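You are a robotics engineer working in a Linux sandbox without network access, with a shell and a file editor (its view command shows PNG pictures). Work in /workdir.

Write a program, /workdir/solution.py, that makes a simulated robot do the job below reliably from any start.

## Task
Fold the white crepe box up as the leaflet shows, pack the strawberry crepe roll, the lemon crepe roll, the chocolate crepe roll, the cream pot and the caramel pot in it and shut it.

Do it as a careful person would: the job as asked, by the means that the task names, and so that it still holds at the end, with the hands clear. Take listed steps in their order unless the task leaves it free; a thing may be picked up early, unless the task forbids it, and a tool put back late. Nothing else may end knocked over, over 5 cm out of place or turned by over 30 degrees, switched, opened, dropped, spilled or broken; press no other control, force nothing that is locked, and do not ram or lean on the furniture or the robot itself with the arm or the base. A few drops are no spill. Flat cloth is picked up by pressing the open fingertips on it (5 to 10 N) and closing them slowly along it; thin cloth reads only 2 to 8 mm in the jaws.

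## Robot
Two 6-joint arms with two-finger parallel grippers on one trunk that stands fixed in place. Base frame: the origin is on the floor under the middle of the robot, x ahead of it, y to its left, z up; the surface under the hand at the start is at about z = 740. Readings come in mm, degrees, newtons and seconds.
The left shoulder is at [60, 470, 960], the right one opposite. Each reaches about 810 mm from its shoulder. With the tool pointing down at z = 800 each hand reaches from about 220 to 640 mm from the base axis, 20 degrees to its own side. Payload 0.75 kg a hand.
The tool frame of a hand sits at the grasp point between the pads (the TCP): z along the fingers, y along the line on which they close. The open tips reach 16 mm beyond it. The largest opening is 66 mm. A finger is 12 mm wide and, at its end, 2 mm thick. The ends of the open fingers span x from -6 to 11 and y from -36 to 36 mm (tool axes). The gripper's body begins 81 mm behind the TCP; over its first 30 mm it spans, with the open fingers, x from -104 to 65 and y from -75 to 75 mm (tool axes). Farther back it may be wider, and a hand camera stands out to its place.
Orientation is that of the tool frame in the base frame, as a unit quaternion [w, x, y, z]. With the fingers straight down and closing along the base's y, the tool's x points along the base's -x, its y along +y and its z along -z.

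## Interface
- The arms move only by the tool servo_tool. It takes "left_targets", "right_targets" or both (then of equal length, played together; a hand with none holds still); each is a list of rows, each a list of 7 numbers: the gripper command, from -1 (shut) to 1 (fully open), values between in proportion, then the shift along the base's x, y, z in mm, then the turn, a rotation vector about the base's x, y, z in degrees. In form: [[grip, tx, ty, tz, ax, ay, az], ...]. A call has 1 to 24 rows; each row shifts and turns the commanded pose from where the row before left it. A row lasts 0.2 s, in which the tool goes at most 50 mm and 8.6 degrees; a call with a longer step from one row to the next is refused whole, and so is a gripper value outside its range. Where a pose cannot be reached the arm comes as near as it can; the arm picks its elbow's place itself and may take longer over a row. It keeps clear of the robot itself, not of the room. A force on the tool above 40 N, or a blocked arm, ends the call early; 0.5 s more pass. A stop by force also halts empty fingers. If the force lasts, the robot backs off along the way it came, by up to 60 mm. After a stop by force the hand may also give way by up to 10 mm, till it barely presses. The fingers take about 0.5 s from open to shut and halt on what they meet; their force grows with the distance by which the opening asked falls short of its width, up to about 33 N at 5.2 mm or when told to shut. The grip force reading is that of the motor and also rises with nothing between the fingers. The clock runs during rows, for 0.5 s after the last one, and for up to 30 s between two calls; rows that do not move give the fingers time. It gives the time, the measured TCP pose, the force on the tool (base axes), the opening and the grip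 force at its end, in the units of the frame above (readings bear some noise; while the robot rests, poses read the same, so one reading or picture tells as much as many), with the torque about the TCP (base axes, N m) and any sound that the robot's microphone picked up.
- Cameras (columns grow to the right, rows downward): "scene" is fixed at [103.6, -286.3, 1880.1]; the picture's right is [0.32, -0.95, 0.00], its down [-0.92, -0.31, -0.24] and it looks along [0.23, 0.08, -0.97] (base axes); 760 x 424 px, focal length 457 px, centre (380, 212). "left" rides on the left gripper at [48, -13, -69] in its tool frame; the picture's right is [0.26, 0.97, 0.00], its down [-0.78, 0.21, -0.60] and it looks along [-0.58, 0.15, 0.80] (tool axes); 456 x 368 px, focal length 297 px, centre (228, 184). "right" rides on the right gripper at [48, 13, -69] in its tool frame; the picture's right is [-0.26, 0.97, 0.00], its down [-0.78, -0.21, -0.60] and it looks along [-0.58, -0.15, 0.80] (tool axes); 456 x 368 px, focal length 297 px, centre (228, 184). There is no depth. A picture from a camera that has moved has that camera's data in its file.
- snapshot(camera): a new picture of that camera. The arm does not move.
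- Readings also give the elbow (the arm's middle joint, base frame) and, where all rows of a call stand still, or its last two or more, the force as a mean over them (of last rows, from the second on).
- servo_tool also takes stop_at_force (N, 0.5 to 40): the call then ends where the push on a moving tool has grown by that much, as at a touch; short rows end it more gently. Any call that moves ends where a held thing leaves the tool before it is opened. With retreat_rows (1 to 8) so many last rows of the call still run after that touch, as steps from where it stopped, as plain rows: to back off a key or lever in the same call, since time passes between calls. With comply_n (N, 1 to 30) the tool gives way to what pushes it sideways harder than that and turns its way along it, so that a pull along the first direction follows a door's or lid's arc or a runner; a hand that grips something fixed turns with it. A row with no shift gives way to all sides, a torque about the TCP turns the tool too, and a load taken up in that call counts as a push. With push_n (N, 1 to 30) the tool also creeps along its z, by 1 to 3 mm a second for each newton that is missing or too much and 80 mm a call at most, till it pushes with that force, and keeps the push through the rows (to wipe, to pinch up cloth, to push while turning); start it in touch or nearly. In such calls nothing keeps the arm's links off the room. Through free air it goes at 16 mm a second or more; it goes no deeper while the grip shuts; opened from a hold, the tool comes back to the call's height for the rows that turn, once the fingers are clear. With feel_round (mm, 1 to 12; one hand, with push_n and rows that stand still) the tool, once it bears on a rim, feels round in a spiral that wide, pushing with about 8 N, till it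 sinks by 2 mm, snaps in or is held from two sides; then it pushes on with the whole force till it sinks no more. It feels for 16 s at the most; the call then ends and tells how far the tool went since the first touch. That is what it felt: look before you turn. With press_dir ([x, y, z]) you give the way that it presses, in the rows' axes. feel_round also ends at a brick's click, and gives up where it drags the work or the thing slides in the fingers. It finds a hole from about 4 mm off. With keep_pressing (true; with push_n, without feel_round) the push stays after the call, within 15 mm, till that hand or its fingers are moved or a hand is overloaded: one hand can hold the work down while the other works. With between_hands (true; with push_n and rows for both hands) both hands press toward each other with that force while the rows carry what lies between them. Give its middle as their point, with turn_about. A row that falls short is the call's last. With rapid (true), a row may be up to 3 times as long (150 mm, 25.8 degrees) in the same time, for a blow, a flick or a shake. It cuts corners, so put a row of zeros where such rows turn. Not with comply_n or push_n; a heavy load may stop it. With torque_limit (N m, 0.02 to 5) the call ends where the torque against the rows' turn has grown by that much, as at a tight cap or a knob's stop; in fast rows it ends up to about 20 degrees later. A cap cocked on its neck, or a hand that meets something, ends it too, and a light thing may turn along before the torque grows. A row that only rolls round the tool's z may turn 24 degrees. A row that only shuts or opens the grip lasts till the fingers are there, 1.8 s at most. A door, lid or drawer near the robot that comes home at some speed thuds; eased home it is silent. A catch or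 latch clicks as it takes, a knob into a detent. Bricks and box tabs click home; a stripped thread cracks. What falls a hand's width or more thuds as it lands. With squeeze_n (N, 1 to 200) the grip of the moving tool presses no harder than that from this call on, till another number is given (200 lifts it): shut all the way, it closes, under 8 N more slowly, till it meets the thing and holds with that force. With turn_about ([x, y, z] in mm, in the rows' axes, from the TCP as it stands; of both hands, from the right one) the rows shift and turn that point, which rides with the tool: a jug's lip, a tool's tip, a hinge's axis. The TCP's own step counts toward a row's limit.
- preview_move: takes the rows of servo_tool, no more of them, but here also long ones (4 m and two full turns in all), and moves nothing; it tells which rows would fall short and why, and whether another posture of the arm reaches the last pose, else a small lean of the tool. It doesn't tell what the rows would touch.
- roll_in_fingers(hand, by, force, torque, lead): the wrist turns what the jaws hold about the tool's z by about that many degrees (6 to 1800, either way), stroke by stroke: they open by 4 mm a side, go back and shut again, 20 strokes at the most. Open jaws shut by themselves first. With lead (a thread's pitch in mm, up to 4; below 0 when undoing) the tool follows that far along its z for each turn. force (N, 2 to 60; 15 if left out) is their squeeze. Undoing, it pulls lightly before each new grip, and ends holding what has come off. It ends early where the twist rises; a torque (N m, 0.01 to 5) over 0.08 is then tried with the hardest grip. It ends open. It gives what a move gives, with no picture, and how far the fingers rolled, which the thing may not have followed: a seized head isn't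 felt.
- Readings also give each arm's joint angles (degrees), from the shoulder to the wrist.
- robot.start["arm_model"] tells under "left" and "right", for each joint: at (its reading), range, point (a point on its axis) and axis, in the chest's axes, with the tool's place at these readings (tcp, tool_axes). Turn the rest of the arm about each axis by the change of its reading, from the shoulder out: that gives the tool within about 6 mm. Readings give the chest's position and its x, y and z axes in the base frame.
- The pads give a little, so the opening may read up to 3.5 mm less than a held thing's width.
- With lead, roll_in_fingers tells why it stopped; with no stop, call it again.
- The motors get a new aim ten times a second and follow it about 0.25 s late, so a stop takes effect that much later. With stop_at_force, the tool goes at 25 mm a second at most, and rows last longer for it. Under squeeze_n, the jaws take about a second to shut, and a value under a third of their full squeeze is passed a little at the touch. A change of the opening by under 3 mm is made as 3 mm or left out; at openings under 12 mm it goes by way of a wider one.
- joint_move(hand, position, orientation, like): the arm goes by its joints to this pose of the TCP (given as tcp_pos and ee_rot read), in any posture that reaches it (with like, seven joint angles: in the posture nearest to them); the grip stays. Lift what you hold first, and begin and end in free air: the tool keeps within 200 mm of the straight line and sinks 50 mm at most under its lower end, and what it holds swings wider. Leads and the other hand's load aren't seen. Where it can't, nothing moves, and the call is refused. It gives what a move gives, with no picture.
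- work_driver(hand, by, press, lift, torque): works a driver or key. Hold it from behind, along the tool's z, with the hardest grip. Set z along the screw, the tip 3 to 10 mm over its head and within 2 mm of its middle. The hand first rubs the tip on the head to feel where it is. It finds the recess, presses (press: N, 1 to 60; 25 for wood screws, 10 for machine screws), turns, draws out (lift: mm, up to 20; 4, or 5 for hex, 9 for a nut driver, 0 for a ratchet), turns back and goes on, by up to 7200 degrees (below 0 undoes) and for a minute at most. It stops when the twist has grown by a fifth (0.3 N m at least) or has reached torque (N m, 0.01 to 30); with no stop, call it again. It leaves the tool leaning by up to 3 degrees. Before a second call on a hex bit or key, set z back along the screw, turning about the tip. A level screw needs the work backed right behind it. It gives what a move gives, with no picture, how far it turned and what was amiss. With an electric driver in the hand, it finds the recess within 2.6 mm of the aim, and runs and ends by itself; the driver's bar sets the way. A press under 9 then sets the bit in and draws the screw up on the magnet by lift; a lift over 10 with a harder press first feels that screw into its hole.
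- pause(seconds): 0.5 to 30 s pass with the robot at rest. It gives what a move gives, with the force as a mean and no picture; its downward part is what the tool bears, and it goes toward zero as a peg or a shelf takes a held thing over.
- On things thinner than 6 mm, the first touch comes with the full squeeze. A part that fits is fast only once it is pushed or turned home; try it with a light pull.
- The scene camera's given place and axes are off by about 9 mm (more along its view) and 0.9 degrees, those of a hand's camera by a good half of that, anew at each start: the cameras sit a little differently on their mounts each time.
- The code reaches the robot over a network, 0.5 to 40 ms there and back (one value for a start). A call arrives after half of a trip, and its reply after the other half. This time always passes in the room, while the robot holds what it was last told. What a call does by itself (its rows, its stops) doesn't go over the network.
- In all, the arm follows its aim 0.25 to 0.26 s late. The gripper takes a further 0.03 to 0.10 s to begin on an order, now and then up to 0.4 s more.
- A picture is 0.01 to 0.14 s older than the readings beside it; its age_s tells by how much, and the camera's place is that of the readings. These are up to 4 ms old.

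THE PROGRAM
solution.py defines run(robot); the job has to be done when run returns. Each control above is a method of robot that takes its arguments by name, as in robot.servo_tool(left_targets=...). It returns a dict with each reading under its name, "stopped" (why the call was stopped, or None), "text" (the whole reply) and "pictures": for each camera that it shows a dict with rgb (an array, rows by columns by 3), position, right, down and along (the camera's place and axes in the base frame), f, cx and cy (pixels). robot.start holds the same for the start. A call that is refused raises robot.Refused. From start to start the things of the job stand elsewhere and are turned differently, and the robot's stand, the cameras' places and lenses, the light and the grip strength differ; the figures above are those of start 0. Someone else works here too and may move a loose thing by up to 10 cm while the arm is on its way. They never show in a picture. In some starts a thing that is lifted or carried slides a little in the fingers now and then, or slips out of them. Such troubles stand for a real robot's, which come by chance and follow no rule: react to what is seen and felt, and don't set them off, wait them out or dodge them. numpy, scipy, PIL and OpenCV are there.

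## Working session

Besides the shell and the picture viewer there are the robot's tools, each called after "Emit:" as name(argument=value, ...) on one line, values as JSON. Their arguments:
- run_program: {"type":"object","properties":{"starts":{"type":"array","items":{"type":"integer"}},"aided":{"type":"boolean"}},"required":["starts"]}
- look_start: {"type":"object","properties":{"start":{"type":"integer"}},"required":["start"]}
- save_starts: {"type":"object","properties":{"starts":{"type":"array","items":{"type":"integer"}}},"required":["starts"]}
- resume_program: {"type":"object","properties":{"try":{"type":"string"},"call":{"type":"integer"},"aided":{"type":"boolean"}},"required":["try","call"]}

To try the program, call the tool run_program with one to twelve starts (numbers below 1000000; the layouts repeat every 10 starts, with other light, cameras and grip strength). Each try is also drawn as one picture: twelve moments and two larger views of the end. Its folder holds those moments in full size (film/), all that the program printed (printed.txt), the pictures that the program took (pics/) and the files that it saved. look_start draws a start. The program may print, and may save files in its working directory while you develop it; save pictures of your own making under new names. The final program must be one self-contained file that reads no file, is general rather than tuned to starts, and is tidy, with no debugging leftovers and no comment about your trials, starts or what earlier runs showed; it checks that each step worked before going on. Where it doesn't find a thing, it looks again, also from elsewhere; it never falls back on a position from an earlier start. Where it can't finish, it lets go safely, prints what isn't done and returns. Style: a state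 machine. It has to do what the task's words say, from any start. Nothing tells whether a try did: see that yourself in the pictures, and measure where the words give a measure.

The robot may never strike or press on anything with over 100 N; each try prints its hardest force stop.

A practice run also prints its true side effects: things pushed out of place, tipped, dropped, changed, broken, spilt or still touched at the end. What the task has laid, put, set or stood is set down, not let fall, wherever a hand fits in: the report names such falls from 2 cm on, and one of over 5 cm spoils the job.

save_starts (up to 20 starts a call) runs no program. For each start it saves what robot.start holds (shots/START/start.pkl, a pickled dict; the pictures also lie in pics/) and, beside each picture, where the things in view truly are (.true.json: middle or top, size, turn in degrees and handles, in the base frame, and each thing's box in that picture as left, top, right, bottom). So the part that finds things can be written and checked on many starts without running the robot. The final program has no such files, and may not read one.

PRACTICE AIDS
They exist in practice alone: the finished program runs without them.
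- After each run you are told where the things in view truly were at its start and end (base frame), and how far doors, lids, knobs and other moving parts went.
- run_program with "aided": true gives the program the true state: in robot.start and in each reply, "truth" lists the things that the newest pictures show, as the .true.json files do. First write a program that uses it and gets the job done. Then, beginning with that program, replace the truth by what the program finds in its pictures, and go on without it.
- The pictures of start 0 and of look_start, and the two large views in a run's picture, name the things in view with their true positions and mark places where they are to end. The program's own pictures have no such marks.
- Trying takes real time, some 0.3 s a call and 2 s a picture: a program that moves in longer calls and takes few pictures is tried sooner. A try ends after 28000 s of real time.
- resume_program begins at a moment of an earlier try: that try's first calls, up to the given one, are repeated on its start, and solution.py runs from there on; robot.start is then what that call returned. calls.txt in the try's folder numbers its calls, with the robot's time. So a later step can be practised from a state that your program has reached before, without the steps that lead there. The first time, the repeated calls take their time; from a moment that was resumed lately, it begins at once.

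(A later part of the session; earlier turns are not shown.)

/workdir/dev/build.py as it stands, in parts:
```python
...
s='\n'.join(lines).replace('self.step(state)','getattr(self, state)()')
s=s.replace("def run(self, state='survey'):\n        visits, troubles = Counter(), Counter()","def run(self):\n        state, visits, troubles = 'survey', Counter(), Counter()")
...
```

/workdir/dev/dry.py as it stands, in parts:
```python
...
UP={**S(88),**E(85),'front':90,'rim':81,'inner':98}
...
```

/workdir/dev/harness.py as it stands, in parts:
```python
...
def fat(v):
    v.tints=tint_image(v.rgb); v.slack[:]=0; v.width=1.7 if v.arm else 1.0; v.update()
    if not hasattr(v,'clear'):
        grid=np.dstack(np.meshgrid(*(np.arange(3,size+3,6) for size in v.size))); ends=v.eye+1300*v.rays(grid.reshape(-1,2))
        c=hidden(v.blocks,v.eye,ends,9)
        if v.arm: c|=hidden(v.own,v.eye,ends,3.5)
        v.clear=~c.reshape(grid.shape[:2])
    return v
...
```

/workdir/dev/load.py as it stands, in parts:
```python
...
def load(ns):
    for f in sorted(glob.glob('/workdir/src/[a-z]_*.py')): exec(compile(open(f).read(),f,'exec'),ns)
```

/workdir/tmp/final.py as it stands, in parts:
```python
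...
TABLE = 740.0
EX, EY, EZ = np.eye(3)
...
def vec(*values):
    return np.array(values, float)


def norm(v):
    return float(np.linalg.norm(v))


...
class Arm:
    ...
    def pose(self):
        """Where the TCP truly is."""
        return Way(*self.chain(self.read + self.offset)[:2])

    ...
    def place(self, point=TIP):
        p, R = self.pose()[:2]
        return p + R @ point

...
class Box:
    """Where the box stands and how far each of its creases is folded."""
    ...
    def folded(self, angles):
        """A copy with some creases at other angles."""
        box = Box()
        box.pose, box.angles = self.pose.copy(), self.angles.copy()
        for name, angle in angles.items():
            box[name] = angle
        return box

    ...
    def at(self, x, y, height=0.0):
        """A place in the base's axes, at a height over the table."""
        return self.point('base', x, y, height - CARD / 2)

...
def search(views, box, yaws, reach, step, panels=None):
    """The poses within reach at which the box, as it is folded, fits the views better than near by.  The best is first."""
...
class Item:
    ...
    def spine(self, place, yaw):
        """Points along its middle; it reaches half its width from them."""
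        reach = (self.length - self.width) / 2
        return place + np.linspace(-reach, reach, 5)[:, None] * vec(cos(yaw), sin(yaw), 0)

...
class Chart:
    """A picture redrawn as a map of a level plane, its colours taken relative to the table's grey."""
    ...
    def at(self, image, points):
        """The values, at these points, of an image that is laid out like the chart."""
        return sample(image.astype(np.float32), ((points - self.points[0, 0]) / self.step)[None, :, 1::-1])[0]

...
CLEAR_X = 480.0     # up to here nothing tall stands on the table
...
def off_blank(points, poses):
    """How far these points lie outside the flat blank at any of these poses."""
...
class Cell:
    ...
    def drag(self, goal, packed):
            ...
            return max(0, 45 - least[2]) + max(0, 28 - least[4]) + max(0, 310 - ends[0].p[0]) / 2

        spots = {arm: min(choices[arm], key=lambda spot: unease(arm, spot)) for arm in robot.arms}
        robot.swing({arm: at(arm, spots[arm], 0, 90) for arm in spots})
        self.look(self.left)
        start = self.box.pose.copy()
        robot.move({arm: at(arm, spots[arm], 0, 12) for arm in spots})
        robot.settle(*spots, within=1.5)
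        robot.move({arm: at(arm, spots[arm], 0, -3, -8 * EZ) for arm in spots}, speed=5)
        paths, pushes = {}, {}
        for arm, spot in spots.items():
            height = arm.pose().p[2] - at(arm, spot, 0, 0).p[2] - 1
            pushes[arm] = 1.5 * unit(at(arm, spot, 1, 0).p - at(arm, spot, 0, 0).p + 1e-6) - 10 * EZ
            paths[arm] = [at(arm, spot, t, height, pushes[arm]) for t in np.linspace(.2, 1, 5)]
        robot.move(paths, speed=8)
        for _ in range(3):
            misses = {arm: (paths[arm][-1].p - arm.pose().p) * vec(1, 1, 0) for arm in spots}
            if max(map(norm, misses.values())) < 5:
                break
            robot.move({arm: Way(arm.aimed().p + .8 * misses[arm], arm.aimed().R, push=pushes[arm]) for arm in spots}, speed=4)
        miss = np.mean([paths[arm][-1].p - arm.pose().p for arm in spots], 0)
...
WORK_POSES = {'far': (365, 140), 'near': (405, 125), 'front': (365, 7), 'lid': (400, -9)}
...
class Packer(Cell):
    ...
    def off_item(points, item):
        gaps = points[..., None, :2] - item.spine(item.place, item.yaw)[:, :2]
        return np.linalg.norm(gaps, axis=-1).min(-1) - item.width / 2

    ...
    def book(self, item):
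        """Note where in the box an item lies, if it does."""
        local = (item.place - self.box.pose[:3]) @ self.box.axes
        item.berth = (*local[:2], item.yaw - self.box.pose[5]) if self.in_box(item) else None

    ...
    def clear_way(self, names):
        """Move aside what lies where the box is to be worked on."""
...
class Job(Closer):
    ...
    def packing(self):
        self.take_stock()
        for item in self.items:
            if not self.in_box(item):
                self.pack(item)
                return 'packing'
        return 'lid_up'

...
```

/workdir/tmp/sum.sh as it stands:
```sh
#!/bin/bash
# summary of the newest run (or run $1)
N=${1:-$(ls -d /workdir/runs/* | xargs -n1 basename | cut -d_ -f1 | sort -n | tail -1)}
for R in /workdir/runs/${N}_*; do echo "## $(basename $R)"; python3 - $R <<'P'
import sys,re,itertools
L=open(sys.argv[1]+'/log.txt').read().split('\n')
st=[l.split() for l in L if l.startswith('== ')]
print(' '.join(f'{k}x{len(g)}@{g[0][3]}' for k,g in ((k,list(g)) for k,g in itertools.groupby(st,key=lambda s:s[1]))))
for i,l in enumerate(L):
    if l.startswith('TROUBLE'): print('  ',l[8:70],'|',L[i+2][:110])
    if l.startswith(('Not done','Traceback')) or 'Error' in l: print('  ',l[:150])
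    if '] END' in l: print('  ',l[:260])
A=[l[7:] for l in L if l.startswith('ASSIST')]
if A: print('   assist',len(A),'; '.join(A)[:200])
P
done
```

```bash
cd /workdir && cp old/final125.py solution.py; for s in 305 308; do echo "## $s"; awk '/== far_side/{f=1} f' runs/126_start$s/log.txt | grep -vE " l \[|find" | cut -c1-190 | head -60; done
```

```text
## 305
== far_side call 125 t 212 cpu 34
[126 t212] look s0.95 box [400.2  12.8 -21.1] [403.0, 8.0, 741.0] 158.0  
   play 128 29 r [ 306.5 -231.   830.5] aim [ 306.7 -229.8  833.2] F [1.5 0.2 2.6] q [ 30.  13. 122.  28.  51.  14.] push [0. 0. 0.]
[130 t221] look s0.95 l0.91 box [399.   11.8 -21.1] [403.0, 8.0, 741.0] 158.0  
   play 131 3 r [ 305.6 -228.8  756.5] aim [ 305.4 -230.8  755.2] F [2.6 1.3 2.3] q [ 30.  24. 124.  36.  40.   3.] push [0. 0. 0.]
   play 132 1 r [ 304.7 -230.8  754.4] aim [ 305.4 -230.8  755.2] F [2.1 0.9 2.8] q [ 30.  24. 124.  37.  39.   2.] push [0. 0. 0.]
   play 133 4 r [ 305.  -232.   743.8] aim [ 305.4 -230.8  740.2] F [-7.3 -8.5 26.3] q [ 30.  26. 124.  38.  38.   0.] push [-0. -0. -8.]
   play 134 20 r [ 366.3 -123.   744.4] aim [ 365.  -120.   742.8] F [ -9.  -11.6  20.4] q [38. 39. 97. 30. 47. 20.] push [  0.7   1.3 -10. ]
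[134] drag [-6. -0. -1.  3.] r at [ 366.3 -123.   744.4] err [ 1.3 -3.   1.7] F [ -9.  -11.6  20.4] ex [  0.5   2.7 -12.5] op 0.0
   play 135 2 r [ 367.1 -121.2  744.3] aim [ 364.  -117.6  742.8] F [ -9.5 -11.   20.9] q [38. 39. 96. 30. 47. 21.] push [  0.7   1.3 -10. ]
[135] drag [-4. -2. -2.  1.] r at [ 367.1 -121.2  744.3] err [ 3.1 -3.6  1.5] F [ -9.5 -11.   20.9] ex [  1.3   4.5 -14.9] op 0.0
   play 136 4 r [ 367.1 -120.4  747.7] aim [ 367.1 -121.3  748.3] F [ 2.4  2.3 -6.5] q [38. 39. 96. 30. 47. 21.] push [0. 0. 0.]
   play 137 4 r [ 367.2 -121.8  836.8] aim [ 367.1 -121.3  838.3] F [ 0.1  1.1 -6. ] q [38. 28. 95. 25. 58. 29.] push [0. 0. 0.]
[140 t233] look s0.96 l0.92 r0.81 box [374.2 136.8  -2. ] [378.0, 133.0, 741.0] 177.0  
The box is folded, packed and shut.
[141 t233] END box [374.2 136.8  -2. ] [378.0, 133.0, 741.0] 177.0  sF=10/0
ITEMS [('strawberry', [569.0, 556.0, 750.0], 0), ('lemon', [509.0, 455.0, 750.0], 0), ('chocolate', [392.0, -511.0, 750.0], 0), ('cream', [379.0, -582.0, 750.0], 0), ('caramel', [695.0, -282
## 308
== far_side call 95 t 149 cpu 26
[96 t149] look s0.98 box [339.9 120.1 -18.2] [338.0, 122.0, 741.0] 162.0  
   play 97 16 r [ 306.  -142.3  831.4] aim [ 306.  -142.5  833.2] F [-4.5 -4.2  1.9] q [ 42.  20. 111.  29.  49.  26.] push [0. 0. 0.]
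[99 t156] look s0.98 l0.87 box [339.8 120.3 -18.3] [338.0, 122.0, 741.0] 162.0  
   play 100 3 r [ 305.4 -142.8  755. ] aim [ 305.6 -142.3  755.2] F [1.3 0.6 3.8] q [ 42.  30. 112.  35.  39.  17.] push [0. 0. 0.]
   play 101 1 r [ 305.4 -142.7  754.5] aim [ 305.6 -142.3  755.2] F [1.3 0.3 2.7] q [ 42.  30. 112.  35.  38.  17.] push [0. 0. 0.]
   play 102 1 r [ 305.3 -142.5  754.5] aim [ 305.6 -142.3  755.2] F [1.1 0.3 3.6] q [ 42.  30. 112.  35.  38.  17.] push [0. 0. 0.]
   play 103 4 r [ 303.9 -144.6  743.6] aim [ 305.6 -142.3  740.2] F [-7.4 -9.9 23.6] q [ 42.  32. 112.  37.  38.  15.] push [-0. -0. -8.]
   play 104 15 r [ 406.4 -118.2  744.1] aim [ 415.  -120.   742.6] F [-12.4  -6.8  15.3] q [36. 45. 85. 28. 53. 21.] push [  1.5   0.3 -10. ]
[104] drag [-7. -4.  8. -2.] r at [ 406.4 -118.2  744.1] err [-8.6  1.8  1.5] F [-12.4  -6.8  15.3] ex [ 10.4   6.8 -21.4] op 0.0
   play 105 2 r [ 411.4 -117.2  744.2] aim [ 421.6 -121.5  742.6] F [-12.4  -5.4  14.4] q [36. 45. 83. 28. 54. 21.] push [  1.5   0.3 -10. ]
[105] drag [-5. -5.  3. -3.] r at [ 411.4 -117.2  744.2] err [-10.2   4.4   1.6] F [-12.4  -5.4  14.4] ex [ 10.5   5.7 -22.1] op 0.0
   play 106 2 r [ 412.8 -117.1  744. ] aim [ 424.2 -123.9  742.6] F [-11.9  -4.7  15.8] q [36. 46. 83. 28. 54. 21.] push [  1.5   0.3 -10. ]
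[106] drag [-4. -5.  2. -3.] r at [ 412.8 -117.1  744. ] err [-11.4   6.8   1.4] F [-11.9  -4.7  15.8] ex [ 10.2   4.3 -20.5] op 0.0
   play 107 2 r [ 413.5 -117.4  743.9] aim [ 425.7 -126.3  742.6] F [-10.1  -3.6  15.5] q [36. 46. 83. 28. 54. 21.] push [  1.5   0.3 -10. ]
   play 108 7 r [ 411.1 -117.4  746.6] aim [ 413.8 -117.3  747.8] F [ 8.5  6.2 -5.2] q [36. 44. 85. 27. 52. 22.] push [0. 0. 0.]
   play 109 4 r [ 413.2 -115.   838.7] aim [ 413.8 -117.3  837.8] F [ 1.8  1.2 -5.3] q [36. 35. 82. 24. 63. 29.] push [0. 0. 0.]
[112 t169] look s0.99 l0.90 r0.91 box [369.8 143.   -4.1] [368.0, 144.0, 742.0] 176.0  
[114 t174] look s0.98 box [369.  142.2  -4.1] [368.0, 144.0, 742.0] 176.0  
   play 115 16 r [ 353.1 -116.3  832. ] aim [ 350.5 -117.1  833.2] F [-4.4 -4.3  2. ] q [41. 28. 97. 27. 55. 28.] push [0. 0. 0.]
[117 t179] look s0.99 l0.85 box [369.2 142.5  -4.1] [368.0, 144.0, 742.0] 176.0  
   play 118 3 r [ 348.6 -116.5  757.3] aim [ 350.4 -116.8  755.2] F [1.3 0.8 3. ] q [41. 36. 99. 31. 45. 22.] push [0. 0. 0.]
   play 119 1 r [ 351.3 -114.2  755.9] aim [ 350.4 -116.8  755.2] F [-5.1 -4.9  2.5] q [41. 37. 98. 31. 45. 21.] push [0. 0. 0.]
   play 120 1 r [ 348.7 -118.1  752.7] aim [ 350.4 -116.8  755.2] F [ 6.3  5.7 -5.3] q [41. 37. 99. 31. 45. 21.] push [0. 0. 0.]
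   play 121 4 r [ 349.3 -119.9  743.7] aim [ 350.4 -116.8  740.2] F [-10.3 -10.   23.5] q [41. 38. 99. 32. 44. 19.] push [-0. -0. -8.]
   play 122 5 r [ 352.9 -118.6  743.8] aim [ 365.  -120.   742.6] F [-14.4  -8.5  23.3] q [40. 39. 97. 31. 46. 20.] push [  1.5  -0.3 -10. ]
[122] drag [-5. -1. 12. -2.] r at [ 352.9 -118.6  743.8] err [-12.1   1.4   1.2] F [-14.4  -8.5  23.3] ex [ 12.6   8.4 -23.3] op 0.0
   play 123 3 r [ 361.8 -117.2  743.9] aim [ 374.4 -121.3  742.6] F [-13.6  -7.   21.4] q [40. 40. 95. 30. 47. 20.] push [  1.5  -0.3 -10. ]
[123] drag [-2. -3.  3. -3.] r at [ 361.8 -117.2  743.9] err [-12.6   4.1   1.3] F [-13.6  -7.   21.4] ex [ 11.5   5.9 -22.5] op 0.0
   play 124 5 r [ 361.6 -120.3  744.8] aim [ 362.2 -117.   747.8] F [ 8.   5.9 -6. ] q [40. 39. 97. 31. 45. 21.] push [0. 0. 0.]
   play 125 4 r [ 360.7 -118.8  835.2] aim [ 362.2 -117.   837.8] F [ 0.8  0.9 -4.5] q [40. 28. 95. 26. 56. 28.] push [0. 0. 0.]
[128 t188] look s0.98 l0.90 r0.84 box [370.7 137.6  -1.5] [368.0, 139.0, 742.0] 179.0  
The box is folded, packed and shut.
[129 t188] END box [370.7 137.6  -1.5] [368.0, 139.0, 742.0] 179.0  sF=10/0
ITEMS [('strawberry', [322.0, 466.0, 750.0], 0), ('lemon', [511.0, 485.0, 750.0], 0), ('chocolate', [419.0, -498.0, 750.0], 0), ('cream', [447.0, -579.0, 750.0], 0), ('caramel', [300.0, -518
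```

```bash
cd /workdir && cat src/d_sight.py | sed -n 1,110p; ls runs/119_start42 | head -80 | tr '\n' ' '
```

```text
# ------------------------------------------------------------------------------------- sight

def sample(image, places):
    """The image's values at an array of (column, row) places."""
    if not places.size:
        return np.zeros(places.shape[:-1] + image.shape[2:])
    flat = places.reshape(-1, places.shape[-2], 2).astype(np.float32)
    values = cv2.remap(image, flat[..., 0], flat[..., 1], cv2.INTER_LINEAR, borderMode=cv2.BORDER_REPLICATE)
    return values.reshape(places.shape[:-1] + image.shape[2:])


def hidden(solids, eye, points, margin=0.0):
    """Which points the solids hide from the eye."""
    covered = np.zeros(len(points), bool)
    for solid, origin, axes in solids:
        covered |= solid.hides((eye - origin) @ axes, (points - origin) @ axes, margin)
    return covered


def tint_image(rgb):
    """A picture's lightness and warmth."""
    rgb = rgb.astype(np.float32) + 25
    return np.dstack([np.log(rgb.mean(2)), 3 * cv2.GaussianBlur(np.log(rgb[..., 0] / rgb[..., 2]), (0, 0), .7)])


Outline = namedtuple('Outline', 'which points pixels across contrast')
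Outline.__doc__ = """Edge points in a view: indices, places, pixels, normals and the change of tint across each."""


class View:
    """One picture, with what is known of its camera's pose."""

    def __init__(self, robot, camera, scene_error):
        self.rgb, self.focal, self.centre, place, axes = robot.picture(camera)
        self.tints = tint_image(self.rgb)
        self.size = vec(*self.rgb.shape[1::-1])
        self.arm = next((arm for arm in robot.arms if arm.name == camera), None)
        self.slack = np.zeros(6)        # what is left of the camera's error in this picture alone
        self.given, self.error = (place, axes), scene_error
        self.width = 1.0                # how far, in pixels, an edge's two sides lie from it
        if self.arm:
            self.read = self.arm.read.copy()
            p, R = self.arm.chain(self.read)[:2]
            self.given, self.error, self.width = (R.T @ (place - p), R.T @ axes), self.arm.mount, 1.7
        self.others = sum((arm.solids() for arm in robot.arms if arm is not self.arm), STAND)
        self.update()
        self.mask()

    def mask(self):
        """Work out which parts of the picture the robot itself covers."""
        cells = np.dstack(np.meshgrid(*(np.arange(3, size + 3, 6) for size in self.size)))
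        ends = self.eye + 4000 * self.rays(cells.reshape(-1, 2))
        covered = hidden(self.others, self.eye, ends, 9)
        if self.arm:
            covered |= hidden(self.arm.solids()[len(BODY):-2], self.eye, ends, 3.5)
        self.clear = ~covered.reshape(cells.shape[:2])

    def update(self):
        """Work out the camera's pose, and how each unknown moves it: as (values, points, axes, slides)."""
        place, axes = self.given[0] + self.error[:3], turn(self.error[3:]) @ self.given[1]
        self.motions, R = [], np.eye(3)
        slides = np.arange(6) < 3
        if self.arm:
            p, R, points, directions = self.arm.chain(self.read + self.arm.offset)
            place, axes = p + R @ place, R @ axes
            self.motions.append((self.arm.offset, points, directions, np.zeros(6, bool)))
        self.eye, self.axes = place + self.slack[:3], turn(self.slack[3:]) @ axes
        self.motions += [(values, np.tile(self.eye, (6, 1)), np.vstack([frame.T, frame.T]), slides)
                         for values, frame in ((self.error, R), (self.slack, np.eye(3)))]

    def project(self, points):
        local = (points - self.eye) @ self.axes
        return local[..., :2] / np.maximum(local[..., 2:], 5) * self.focal + self.centre

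    def rays(self, pixels):
        return np.concatenate([(pixels - self.centre) / self.focal, np.ones_like(pixels[..., :1])], -1) @ self.axes.T

    def ground(self, pixels, height):
        """The points at a height that these pixels show."""
        rays = self.rays(pixels)
        return self.eye + rays * (height - self.eye[2]) / rays[..., 2:]

    def shows(self, pixels):
        """Which of these pixels lie in the picture and not on the robot."""
        cells = (pixels.clip(0, self.size - 1) / 6).astype(int)
        return np.all((pixels > 2) & (pixels < self.size - 3), -1) & self.clear[cells[..., 1], cells[..., 0]]

    def sees(self, points):
        return self.shows(self.project(points)) & ((points - self.eye) @ self.axes[:, 2] > 25)

    def colours(self, points):
        """The colours of those of these points that are in view."""
        columns, rows = self.project(points[self.sees(points)]).round().astype(int).T
        return self.rgb[rows, columns]

    def outline(self, box, panels=None, beyond=0):
        """The edges of the box that this view should show, and those so many pixels beyond its border."""
        which = np.arange(len(EDGE_PANEL)) if panels is None else np.nonzero(panels[EDGE_PANEL])[0]
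        points, tangents = box.edges(which)
        pixels = self.project(points)
        keep = self.shows(pixels) | np.all(np.abs(pixels - self.size / 2) < self.size / 2 + beyond, 1) & (beyond > 0)
        keep &= (points - self.eye) @ self.axes[:, 2] > 25
        which, points, pixels = which[keep], points[keep], pixels[keep]
        along = self.project(points + tangents[keep]) - pixels
        across = along[:, ::-1] * vec(1, -1) / (np.linalg.norm(along, axis=1, keepdims=True) + 1e-9)
        sides = box.tints(self.eye, self.rays(np.vstack([pixels - across * self.width / 2, pixels + across * self.width / 2])))
        contrast = sides[:len(which)] - sides[len(which):]
        keep = np.linalg.norm(contrast, axis=1) > (.1 if self.arm else .15)
        return Outline(*(column[keep] for column in (which, points, pixels, across, contrast)))

calls.txt film film.png find_0038.pkl find_0042.pkl find_0052.pkl find_0058.pkl find_0061.pkl find_0072.pkl find_0078.pkl find_0082.pkl find_0093.pkl find_0615.pkl find_0618.pkl find_0630.pkl find_0636.pkl find_0640.pkl find_0652.pkl find_0658.pkl find_0662.pkl find_0675.pkl find_0681.pkl find_0685.pkl find_0698.pkl find_0704.pkl find_0708.pkl find_0719.pkl find_0722.pkl log.txt look_0035.jpg look_0035.pkl look_0055.jpg look_0055.pkl look_0075.jpg look_0075.pkl look_0096.jpg look_0096.pkl look_0097.jpg look_0097.pkl look_0100.jpg look_0100.pkl look_0112.jpg look_0112.pkl look_0115.jpg look_0115.pkl look_0133.jpg look_0133.pkl look_0145.jpg look_0145.pkl look_0148.jpg look_0148.pkl look_0163.jpg look_0163.pkl look_0165.jpg look_0165.pkl look_0168.jpg look_0168.pkl look_0178.jpg look_0178.pkl look_0181.jpg look_0181.pkl look_0198.jpg look_0198.pkl look_0212.jpg look_0212.pkl look_0215.jpg look_0215.pkl look_0228.jpg look_0228.pkl look_0231.jpg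 look_0231.pkl look_0250.jpg look_0250.pkl look_0264.jpg look_0264.pkl look_0267.jpg look_0267.pkl look_0280.jpg look_0280.pkl look_0282.jpg 
```

```bash
cd /workdir && cat > dev/mc.py <<'P'
import sys; sys.path.insert(0,'/workdir/dev')
import harness
from harness import *
import dry,glob
from dry import Dry,W,UP
def base(run):
    f=sorted(glob.glob(f'/workdir/runs/{run}/look_*.pkl'))[-1]; v=fat(pickle.load(open(f,'rb'))['views'][0])
    st=max(glob.glob(f'/workdir/runs/{run}/st_*.pkl'),key=lambda s:int(re.search(r'st_(\d+)',s)[1])); j=pickle.load(open(st,'rb'))[2]
    chart=Chart(v,j.greys[None],vec(540,0,TABLE),(360,720),3)
    bare=chart.bare(np.array([(x,y,0) for x in range(340,560,30) for y in range(-480,481,30)]))
    P=chart.points; bare|=(np.abs(P[...,0]-400)<190)&(np.abs(P[...,1])<200)&(P[...,0]>230)
    return v,chart,bare
class MC(core.Job):
    def take_stock(s):
        s.overhead,s.chart,bare=s.B; P=s.chart.points
        s.bare=bare&(off_blank(P,[s.box.pose])>3)
        for it in s.items: s.bare&=s.off_item(P,it)>6; s.book(it)
        known=s.bare|(P[...,0]<CLEAR_X+60)|(off_blank(P,[s.box.pose])<20)
        for it in s.items: known|=s.off_item(P,it)<25
        known=cv2.morphologyEx(known.astype(np.uint8),cv2.MORPH_CLOSE,np.ones((9,9)))
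        s.clutter=np.clip(1-cv2.distanceTransform(known,cv2.DIST_L2,3)*s.chart.step/25,0,1)
    def carry(s,item,grasp,heading,place,yaw):
        s.moves.append('%s%s%.0f'%(item.name[:2],grasp.arm.name[0],grasp.cost)); item.place,item.yaw=place.copy(),yaw
def layout(rng,j,bare,chart):
    while True:
        j.box=Box(rng.uniform(330,495),rng.uniform(-30,160),rng.uniform(-30,10)); side=1 if rng.random()<.8 else -1
        done=[]
        for k,it in enumerate(j.items):
            sg=side*(1 if k<2 else -1)
            for _ in range(200):
                it.place=vec(rng.uniform(295,740),sg*rng.uniform(150,545),TABLE+12); it.yaw=rng.uniform(0,180); sp=it.spine(it.place,it.yaw)
                if norm(it.place[:2]-vec(60,470*sg))>680: continue
                if off_blank(sp,[j.box.pose]).min()-it.width/2>8 and chart.at(bare,sp).min()>.5 and all(j.off_item(sp,o).min()-it.width/2>22 for o in done): done.append(it); break
        if len(done)==5: return
if __name__=='__main__':
    Bs=[base(r) for r in sys.argv[3:]]
    for seed in range(int(sys.argv[1]),int(sys.argv[2])):
        rng=np.random.default_rng(seed); j=MC(None); j.B=Bs[seed%len(Bs)]; j.moves=[]; layout(rng,j,j.B[2],j.B[1]); t=time.process_time()
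        desc=str(j.box.pose[[0,1,5]].round())+' '+' '.join('%s(%d,%d,%d)'%(i.name[:2],*i.place[:2],i.yaw) for i in j.items); res='ok'
        try:
            j.clear_way(list(WORK_POSES)); j.moves.append('|')
            j.box=Box(*WORK_POSES['lid']).folded(W)
            for n in range(40):
                if j.packing()!='packing': break
            else: res='LOOP'
        except Trouble as e: res='FAIL '+str(e)
        print(seed,res,' '.join(j.moves),'%.0fs'%(time.process_time()-t),desc if res!='ok' else '',flush=True)
P
bash tmp/sum.sh 119 2>/dev/null | grep -E "##|END" | cut -c1-110 | head -30; (timeout 400 python3 dev/mc.py 0 12 119_start40 119_start41 119_start42 119_start44 2>&1 | tail -20)
```

```text
## 119_start24
   [823 t1214] END box [408.8  -1.1  -0.4] [407.0, 0.0, 741.0] 180.0  front=92/90 rim=86/83 inner=92/96 back=8
## 119_start30
   [819 t1220] END box [401.4  -7.6   0.4] [404.0, -11.0, 741.0] 180.0  front=89/90 rim=86/82 inner=93/97 back
## 119_start36
   [861 t1255] END box [404.1  -0.1   0.6] [402.0, -1.0, 741.0] -179.0  front=89/90 rim=84/82 inner=91/97 back
## 119_start41
   [898 t1343] END box [404.3   2.2   0.3] [403.0, 2.0, 741.0] 180.0  front=90/90 rim=86/85 inner=92/94 back=8
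## 119_start42
   [778 t1143] END box [409.1   4.1   0.9] [408.0, -7.0, 741.0] -1.0  front=90/90 rim=85/86 inner=92/93 back=8
## 119_start43
   [812 t1176] END box [403.6   3.9   1.4] [401.0, 5.0, 741.0] -179.0  front=91/90 rim=86/84 inner=91/95 back=
## 119_start44
   [880 t1312] END box [404.4  -5.4  -0.1] [403.0, -4.0, 741.0] -180.0  front=90/90 rim=85/85 inner=92/94 back
## 119_start45
   [849 t1244] END box [407.2  -6.1   0.4] [406.0, -9.0, 741.0] 180.0  front=90/90 rim=86/81 inner=93/98 back=
## 119_start46
   [495 t764] END box [411.2 -27.2  -9.9] [231.0, -26.0, 109.0] -12.0 137 front=91/90 rim=86/84 inner=93/96 ba
## 119_start47
   [850 t1268] END box [409.9   6.3   0. ] [403.0, 11.0, 741.0] -180.0  front=90/90 rim=85/86 inner=93/93 back
## 119_start48
   [962 t1340] END box [404.6   9.5   0.8] [403.0, 10.0, 741.0] -179.0  front=91/90 rim=85/82 inner=91/97 back
## 119_start49
   [801 t1216] END box [400.1  -4.3  -0.4] [395.0, -5.0, 741.0] 180.0  front=90/90 rim=85/83 inner=93/96 back=
Traceback (most recent call last):
  File "/workdir/dev/mc.py", line 36, in <module>
    Bs=[base(r) for r in sys.argv[3:]]
        ~~~~^^^
  File "/workdir/dev/mc.py", line 7, in base
    f=sorted(glob.glob(f'/workdir/runs/{run}/look_*.pkl'))[-1]; v=fat(pickle.load(open(f,'rb'))['views'][0])
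      ~~~~~~~~~~~~~~~~~~~~~~~~~~~~~~~~~~~~~~~~~~~~~~~~~~~~^^^^
IndexError: list index out of range
```

```bash
cd /workdir && (timeout 300 python3 dev/mc.py 0 10 119_start41 119_start42 119_start43 119_start44 119_start45 119_start47 119_start48 119_start49 2>&1 | tail -20)
```

```text
0 ok lel1 crr0 | stl7 lel0 chr1 crr0 car0 5s 
1 ok ler0 crl1 | str3 ler0 chl0 crl0 cal0 5s 
2 ok stl3 car3 | stl0 lel16 lel5 chr2 crr13 car0 9s 
3 ok stl0 crr0 car0 chr0 | stl1 lel0 chr0 crr0 car0 7s 
4 ok chr0 | stl1 lel18 chr0 crr1 car0 5s 
5 ok stl0 | stl0 lel0 chr0 crr2 car1 5s 
6 ok | stl22 lel0 chr0 crr8 crr0 car0 5s 
7 ok chr0 car0 | stl0 lel13 chr0 crr8 car0 6s 
8 ok car0 chr0 | stl4 stl1 lel0 chr0 crr0 car0 6s 
9 ok lel0 | stl2 lel0 chr14 chr1 crr0 car2 5s 
```

```bash
cd /workdir && B="119_start41 119_start42 119_start43 119_start44 119_start45 119_start47 119_start48 119_start49"; export OMP_NUM_THREADS=1 OPENBLAS_NUM_THREADS=1; (timeout 280 python3 dev/mc.py 10 100 $B > tmp/mc1.txt 2>&1 &) ; timeout 280 python3 dev/mc.py 100 200 $B > tmp/mc2.txt 2>&1; cat tmp/mc1.txt tmp/mc2.txt | wc -l; cat tmp/mc1.txt tmp/mc2.txt | grep -v " ok "
```

```text
112
```

```bash
cd /workdir && python3 - <<'P'
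p='/workdir/src/f_cell.py'; s=open(p).read()
for a,b in (("at(arm, spots[arm], 0, -3, -8 * EZ)","at(arm, spots[arm], 0, -1.5, -8 * EZ)"),
            ("at(arm, spot, 0, 0).p[2] - 1\n","at(arm, spot, 0, 0).p[2] - .5\n"),
            ("+ 1e-6) - 10 * EZ","+ 1e-6) - 9 * EZ")):
    assert s.count(a)==1,a; s=s.replace(a,b)
open(p,'w').write(s)
P
python3 dev/build.py && cp tmp/final.py solution.py && cp tmp/final.py old/final127.py && diff old/final125.py solution.py; B="119_start41 119_start42 119_start43 119_start44 119_start45 119_start47 119_start48 119_start49"; OMP_NUM_THREADS=1 OPENBLAS_NUM_THREADS=1 nohup nice -n 19 timeout 2400 python3 dev/mc.py 200 700 $B > tmp/mc3.txt 2>&1 &
```

```text
unused: []
2140 lines; longest 130 ; over 130: 0
1196c1196
<         robot.move({arm: at(arm, spots[arm], 0, -3, -8 * EZ) for arm in spots}, speed=5)
---
>         robot.move({arm: at(arm, spots[arm], 0, -1.5, -8 * EZ) for arm in spots}, speed=5)
1199,1200c1199,1200
<             height = arm.pose().p[2] - at(arm, spot, 0, 0).p[2] - 1
<             pushes[arm] = 1.5 * unit(at(arm, spot, 1, 0).p - at(arm, spot, 0, 0).p + 1e-6) - 10 * EZ
---
>             height = arm.pose().p[2] - at(arm, spot, 0, 0).p[2] - .5
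>             pushes[arm] = 1.5 * unit(at(arm, spot, 1, 0).p - at(arm, spot, 0, 0).p + 1e-6) - 9 * EZ
```

Emit:
run_program(starts=[526,535,410,411,412,413,414,415,416,417,418,419])

```text
start 526: the program ran to its end; ended at 1221 s after 845 calls; force stops 1, the hardest at 40 N; side effects: none; picture: runs/127_start526/film.png
truly, at the start (base frame, mm): white crepe box middle [437.0, 29.0, 741.0], turned 175.0 degrees; strawberry crepe roll middle [337.0, 269.0, 750.0], turned 62.0 degrees; white crepe box inside top [437.0, 28.0, 743.0], turned 175.0 degrees; lemon crepe roll middle [553.0, 361.0, 750.0], turned 165.0 degrees; chocolate crepe roll middle [591.0, -385.0, 750.0], turned -9.0 degrees; cream pot middle [582.0, -525.0, 750.0], turned -39.0 degrees; caramel pot middle [443.0, -480.0, 750.0], turned -56.0 degrees; white crepe box right side middle [310.0, 41.0, 741.0], turned to 0.0 degrees (shut 90.0, open 0.0); white crepe box right front ear middle [322.0, 173.0, 741.0], turned to -0.0 degrees (shut 90.0, open 0.0); white crepe box front wall middle [449.0, 162.0, 741.0], turned to -0.0 degrees (shut 90.0, open 0.0); white crepe box wall top middle [452.0, 192.0, 741.0], turned to -0.0 degrees (shut 90.0, open 0.0); white crepe box lid flap middle [403.0, -354.0, 741.0], turned to 0.0 degrees (shut 90.0, open 0.0); white crepe box right back ear middle [298.0, -91.0, 741.0], turned to 0.0 degrees (shut 90.0, open 0.0); white crepe box inner wall middle [455.0, 221.0, 741.0], turned to 0.0 degrees (shut 90.0, open 0.0); white crepe box lid middle [414.0, -231.0, 741.0], turned to 0.0 degrees (shut 90.0, open 0.0); white crepe box right lid wing middle [296.0, -224.0, 741.0], turned to 0.0 degrees (shut 90.0, open 0.0)
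truly, at the end (base frame, mm): white crepe box middle [406.0, -5.0, 741.0], turned 180.0 degrees; white crepe box right back ear middle [334.0, -108.0, 768.0], turned to 90.0 degrees (shut 90.0, open 0.0); white crepe box right lid wing middle [310.0, -8.0, 772.0], turned to 90.8 degrees (shut 90.0, open 0.0); white crepe box wall top middle [407.0, 99.0, 795.0], turned to 84.3 degrees (shut 90.0, open 0.0); white crepe box right side middle [305.0, -5.0, 768.0], turned to 89.4 degrees (shut 90.0, open 0.0); white crepe box back wall middle [406.0, -113.0, 768.0], turned to 88.0 degrees (shut 90.0, open 0.0); white crepe box front wall middle [407.0, 102.0, 768.0], turned to 89.5 degrees (shut 90.0, open 0.0); white crepe box inner wall middle [407.0, 95.0, 769.0], turned to 94.9 degrees (shut 90.0, open 0.0); white crepe box lid flap middle [407.0, 90.0, 770.0], turned to 87.1 degrees (shut 90.0, open 0.0); white crepe box lid middle [406.0, -12.0, 793.0], turned to 92.8 degrees (shut 90.0, open 0.0)
truly, parts that move: white crepe box right side turns from 90 (shut) to 0 (open) degrees: 0 at the start, 0 to 141.2 on the way, 89.4 at the end; white crepe box right front ear turns from 90 (shut) to 0 (open) degrees: -0 at the start, -11 to 157.3 on the way, 90.9 at the end; white crepe box front wall turns from 90 (shut) to 0 (open) degrees: -0 at the start, -0.2 to 90.5 on the way, 89.5 at the end; white crepe box wall top turns from 90 (shut) to 0 (open) degrees: -0 at the start, -0.4 to 86.5 on the way, 84.3 at the end; white crepe box lid flap turns from 90 (shut) to 0 (open) degrees: 0 at the start, 0 to 122.3 on the way, 87.1 at the end; white crepe box right back ear turns from 90 (shut) to 0 (open) degrees: 0 at the start, -1 to 158.9 on the way, 90 at the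 end; white crepe box inner wall turns from 90 (shut) to 0 (open) degrees: 0 at the start, 0 to 132.7 on the way, 94.9 at the end; white crepe box lid turns from 90 (shut) to 0 (open) degrees: 0 at the start, -0.1 to 92.8 on the way, 92.8 at the end
The box is folded, packed and shut.

start 535: the program ran to its end; ended at 1187 s after 787 calls; force stops 1, the hardest at 40 N; side effects: none; picture: runs/127_start535/film.png
truly, at the start (base frame, mm): white crepe box middle [403.0, 8.0, 741.0], turned 158.0 degrees; strawberry crepe roll middle [324.0, 419.0, 750.0], turned 125.0 degrees; white crepe box inside top [402.0, 6.0, 743.0], turned 158.0 degrees; lemon crepe roll middle [626.0, 372.0, 750.0], turned 5.0 degrees; chocolate crepe roll middle [392.0, -511.0, 750.0], turned 166.0 degrees; cream pot middle [566.0, -303.0, 750.0], turned -111.0 degrees; caramel pot middle [694.0, -282.0, 750.0], turned -39.0 degrees; white crepe box left lid wing middle [413.0, -282.0, 741.0], turned to 0.0 degrees (shut 90.0, open 0.0); white crepe box right front ear middle [333.0, 179.0, 741.0], turned to -0.0 degrees (shut 90.0, open 0.0); white crepe box right side middle [284.0, 56.0, 741.0], turned to 0.0 degrees (shut 90.0, open 0.0); white crepe box left back ear middle [472.0, -163.0, 741.0], turned to 0.0 degrees (shut 90.0, open 0.0); white crepe box front wall middle [452.0, 131.0, 741.0], turned to -0.0 degrees (shut 90.0, open 0.0); white crepe box wall top middle [463.0, 159.0, 741.0], turned to -0.0 degrees (shut 90.0, open 0.0); white crepe box lid middle [305.0, -235.0, 741.0], turned to 0.0 degrees (shut 90.0, open 0.0); white crepe box inner wall middle [474.0, 186.0, 741.0], turned to 0.0 degrees (shut 90.0, open 0.0); white crepe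 box back wall middle [353.0, -116.0, 741.0], turned to -0.0 degrees (shut 90.0, open 0.0)
truly, at the end (base frame, mm): white crepe box right lid wing middle [309.0, -7.0, 771.0], turned to 92.1 degrees (shut 90.0, open 0.0); white crepe box right side middle [304.0, -4.0, 768.0], turned to 89.4 degrees (shut 90.0, open 0.0); white crepe box wall top middle [406.0, 100.0, 795.0], turned to 84.5 degrees (shut 90.0, open 0.0); white crepe box front wall middle [406.0, 103.0, 768.0], turned to 89.5 degrees (shut 90.0, open 0.0); white crepe box back wall middle [405.0, -111.0, 768.0], turned to 88.2 degrees (shut 90.0, open 0.0); white crepe box inner wall middle [406.0, 96.0, 769.0], turned to 94.7 degrees (shut 90.0, open 0.0)
truly, parts that move: white crepe box left lid wing turns from 90 (shut) to 0 (open) degrees: 0 at the start, 0 to 168.8 on the way, 96.4 at the end; white crepe box right front ear turns from 90 (shut) to 0 (open) degrees: -0 at the start, -8.9 to 158 on the way, 89.6 at the end; white crepe box right side turns from 90 (shut) to 0 (open) degrees: 0 at the start, 0 to 140.2 on the way, 89.4 at the end; white crepe box left back ear turns from 90 (shut) to 0 (open) degrees: 0 at the start, -1.7 to 158.3 on the way, 90.2 at the end; white crepe box front wall turns from 90 (shut) to 0 (open) degrees: -0 at the start, -0.2 to 90.5 on the way, 89.5 at the end; white crepe box wall top turns from 90 (shut) to 0 (open) degrees: -0 at the start, -0.5 to 86.4 on the way, 84.5 at the end; white crepe box lid turns from 90 (shut) to 0 (open) degrees: 0 at the start, -0.1 to 93.1 on the way, 93.1 at the end; white crepe box inner wall turns from 90 (shut) to 0 (open) degrees: 0 at the start, 0 to 132 on the way, 94.7 at the end
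Setback in far_side: stopped in row 3 (right hand): the force on the tool passed its limit at 40 N (the readings are from after the stop); the commanded pose is now the measured one
The box is folded, packed and shut.

start 410: the program ran to its end; ended at 1259 s after 850 calls; force stops 2, the hardest at 46 N; side effects: none; picture: runs/127_start410/film.png
truly, at the start (base frame, mm): white crepe box middle [397.0, 154.0, 741.0], turned 178.0 degrees; strawberry crepe roll middle [451.0, 466.0, 750.0], turned -32.0 degrees; white crepe box inside top [397.0, 152.0, 743.0], turned 178.0 degrees; lemon crepe roll middle [654.0, 356.0, 750.0], turned -144.0 degrees; chocolate crepe roll middle [624.0, -430.0, 750.0], turned -144.0 degrees; cream pot middle [348.0, -395.0, 750.0], turned -99.0 degrees; white crepe box lid flap middle [385.0, -231.0, 741.0], turned to 0.0 degrees (shut 90.0, open 0.0); white crepe box lid middle [389.0, -107.0, 741.0], turned to 0.0 degrees (shut 90.0, open 0.0); white crepe box right lid wing middle [271.0, -107.0, 741.0], turned to 0.0 degrees (shut 90.0, open 0.0); white crepe box left lid wing middle [507.0, -115.0, 741.0], turned to 0.0 degrees (shut 90.0, open 0.0); white crepe box back wall middle [393.0, 21.0, 741.0], turned to -0.0 degrees (shut 90.0, open 0.0); white crepe box right side middle [269.0, 158.0, 741.0], turned to 0.0 degrees (shut 90.0, open 0.0); white crepe box right back ear middle [265.0, 25.0, 741.0], turned to 0.0 degrees (shut 90.0, open 0.0); white crepe box left back ear middle [521.0, 17.0, 741.0], turned to 0.0 degrees (shut 90.0, open 0.0); white crepe box right front ear middle [273.0, 290.0, 741.0], turned to -0.0 degrees (shut 90.0, open 0.0); white crepe box front wall middle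 [401.0, 287.0, 741.0], turned to -0.0 degrees (shut 90.0, open 0.0)
truly, at the end (base frame, mm): white crepe box right back ear middle [335.0, -106.0, 768.0], turned to 90.3 degrees (shut 90.0, open 0.0); white crepe box wall top middle [405.0, 101.0, 795.0], turned to 81.9 degrees (shut 90.0, open 0.0); white crepe box right side middle [305.0, -3.0, 768.0], turned to 89.4 degrees (shut 90.0, open 0.0); white crepe box right lid wing middle [311.0, -7.0, 771.0], turned to 92.9 degrees (shut 90.0, open 0.0); white crepe box front wall middle [405.0, 105.0, 768.0], turned to 89.5 degrees (shut 90.0, open 0.0); white crepe box inner wall middle [406.0, 98.0, 769.0], turned to 97.2 degrees (shut 90.0, open 0.0); white crepe box back wall middle [408.0, -110.0, 768.0], turned to 88.2 degrees (shut 90.0, open 0.0); white crepe box lid flap middle [406.0, 93.0, 768.0], turned to 86.9 degrees (shut 90.0, open 0.0); white crepe box lid middle [407.0, -9.0, 792.0], turned to 93.0 degrees (shut 90.0, open 0.0)
truly, parts that move: white crepe box lid flap turns from 90 (shut) to 0 (open) degrees: 0 at the start, 0 to 122.5 on the way, 86.9 at the end; white crepe box lid turns from 90 (shut) to 0 (open) degrees: 0 at the start, -0.2 to 93 on the way, 93 at the end; white crepe box right lid wing turns from 90 (shut) to 0 (open) degrees: 0 at the start, 0 to 166.2 on the way, 92.9 at the end; white crepe box left lid wing turns from 90 (shut) to 0 (open) degrees: 0 at the start, 0 to 166.1 on the way, 94.5 at the end; white crepe box back wall turns from 90 (shut) to 0 (open) degrees: -0 at the start, -2.5 to 90.5 on the way, 88.2 at the end; white crepe box right side turns from 90 (shut) to 0 (open) degrees: 0 at the start, 0 to 140.8 on the way, 89.4 at the end; white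 crepe box right back ear turns from 90 (shut) to 0 (open) degrees: 0 at the start, -1 to 158.8 on the way, 90.3 at the end; white crepe box left back ear turns from 90 (shut) to 0 (open) degrees: 0 at the start, -0.2 to 159.9 on the way, 90.3 at the end
The box is folded, packed and shut.

start 411: the program ran to its end; ended at 1215 s after 823 calls; force stops 1, the hardest at 40 N; side effects: none; picture: runs/127_start411/film.png
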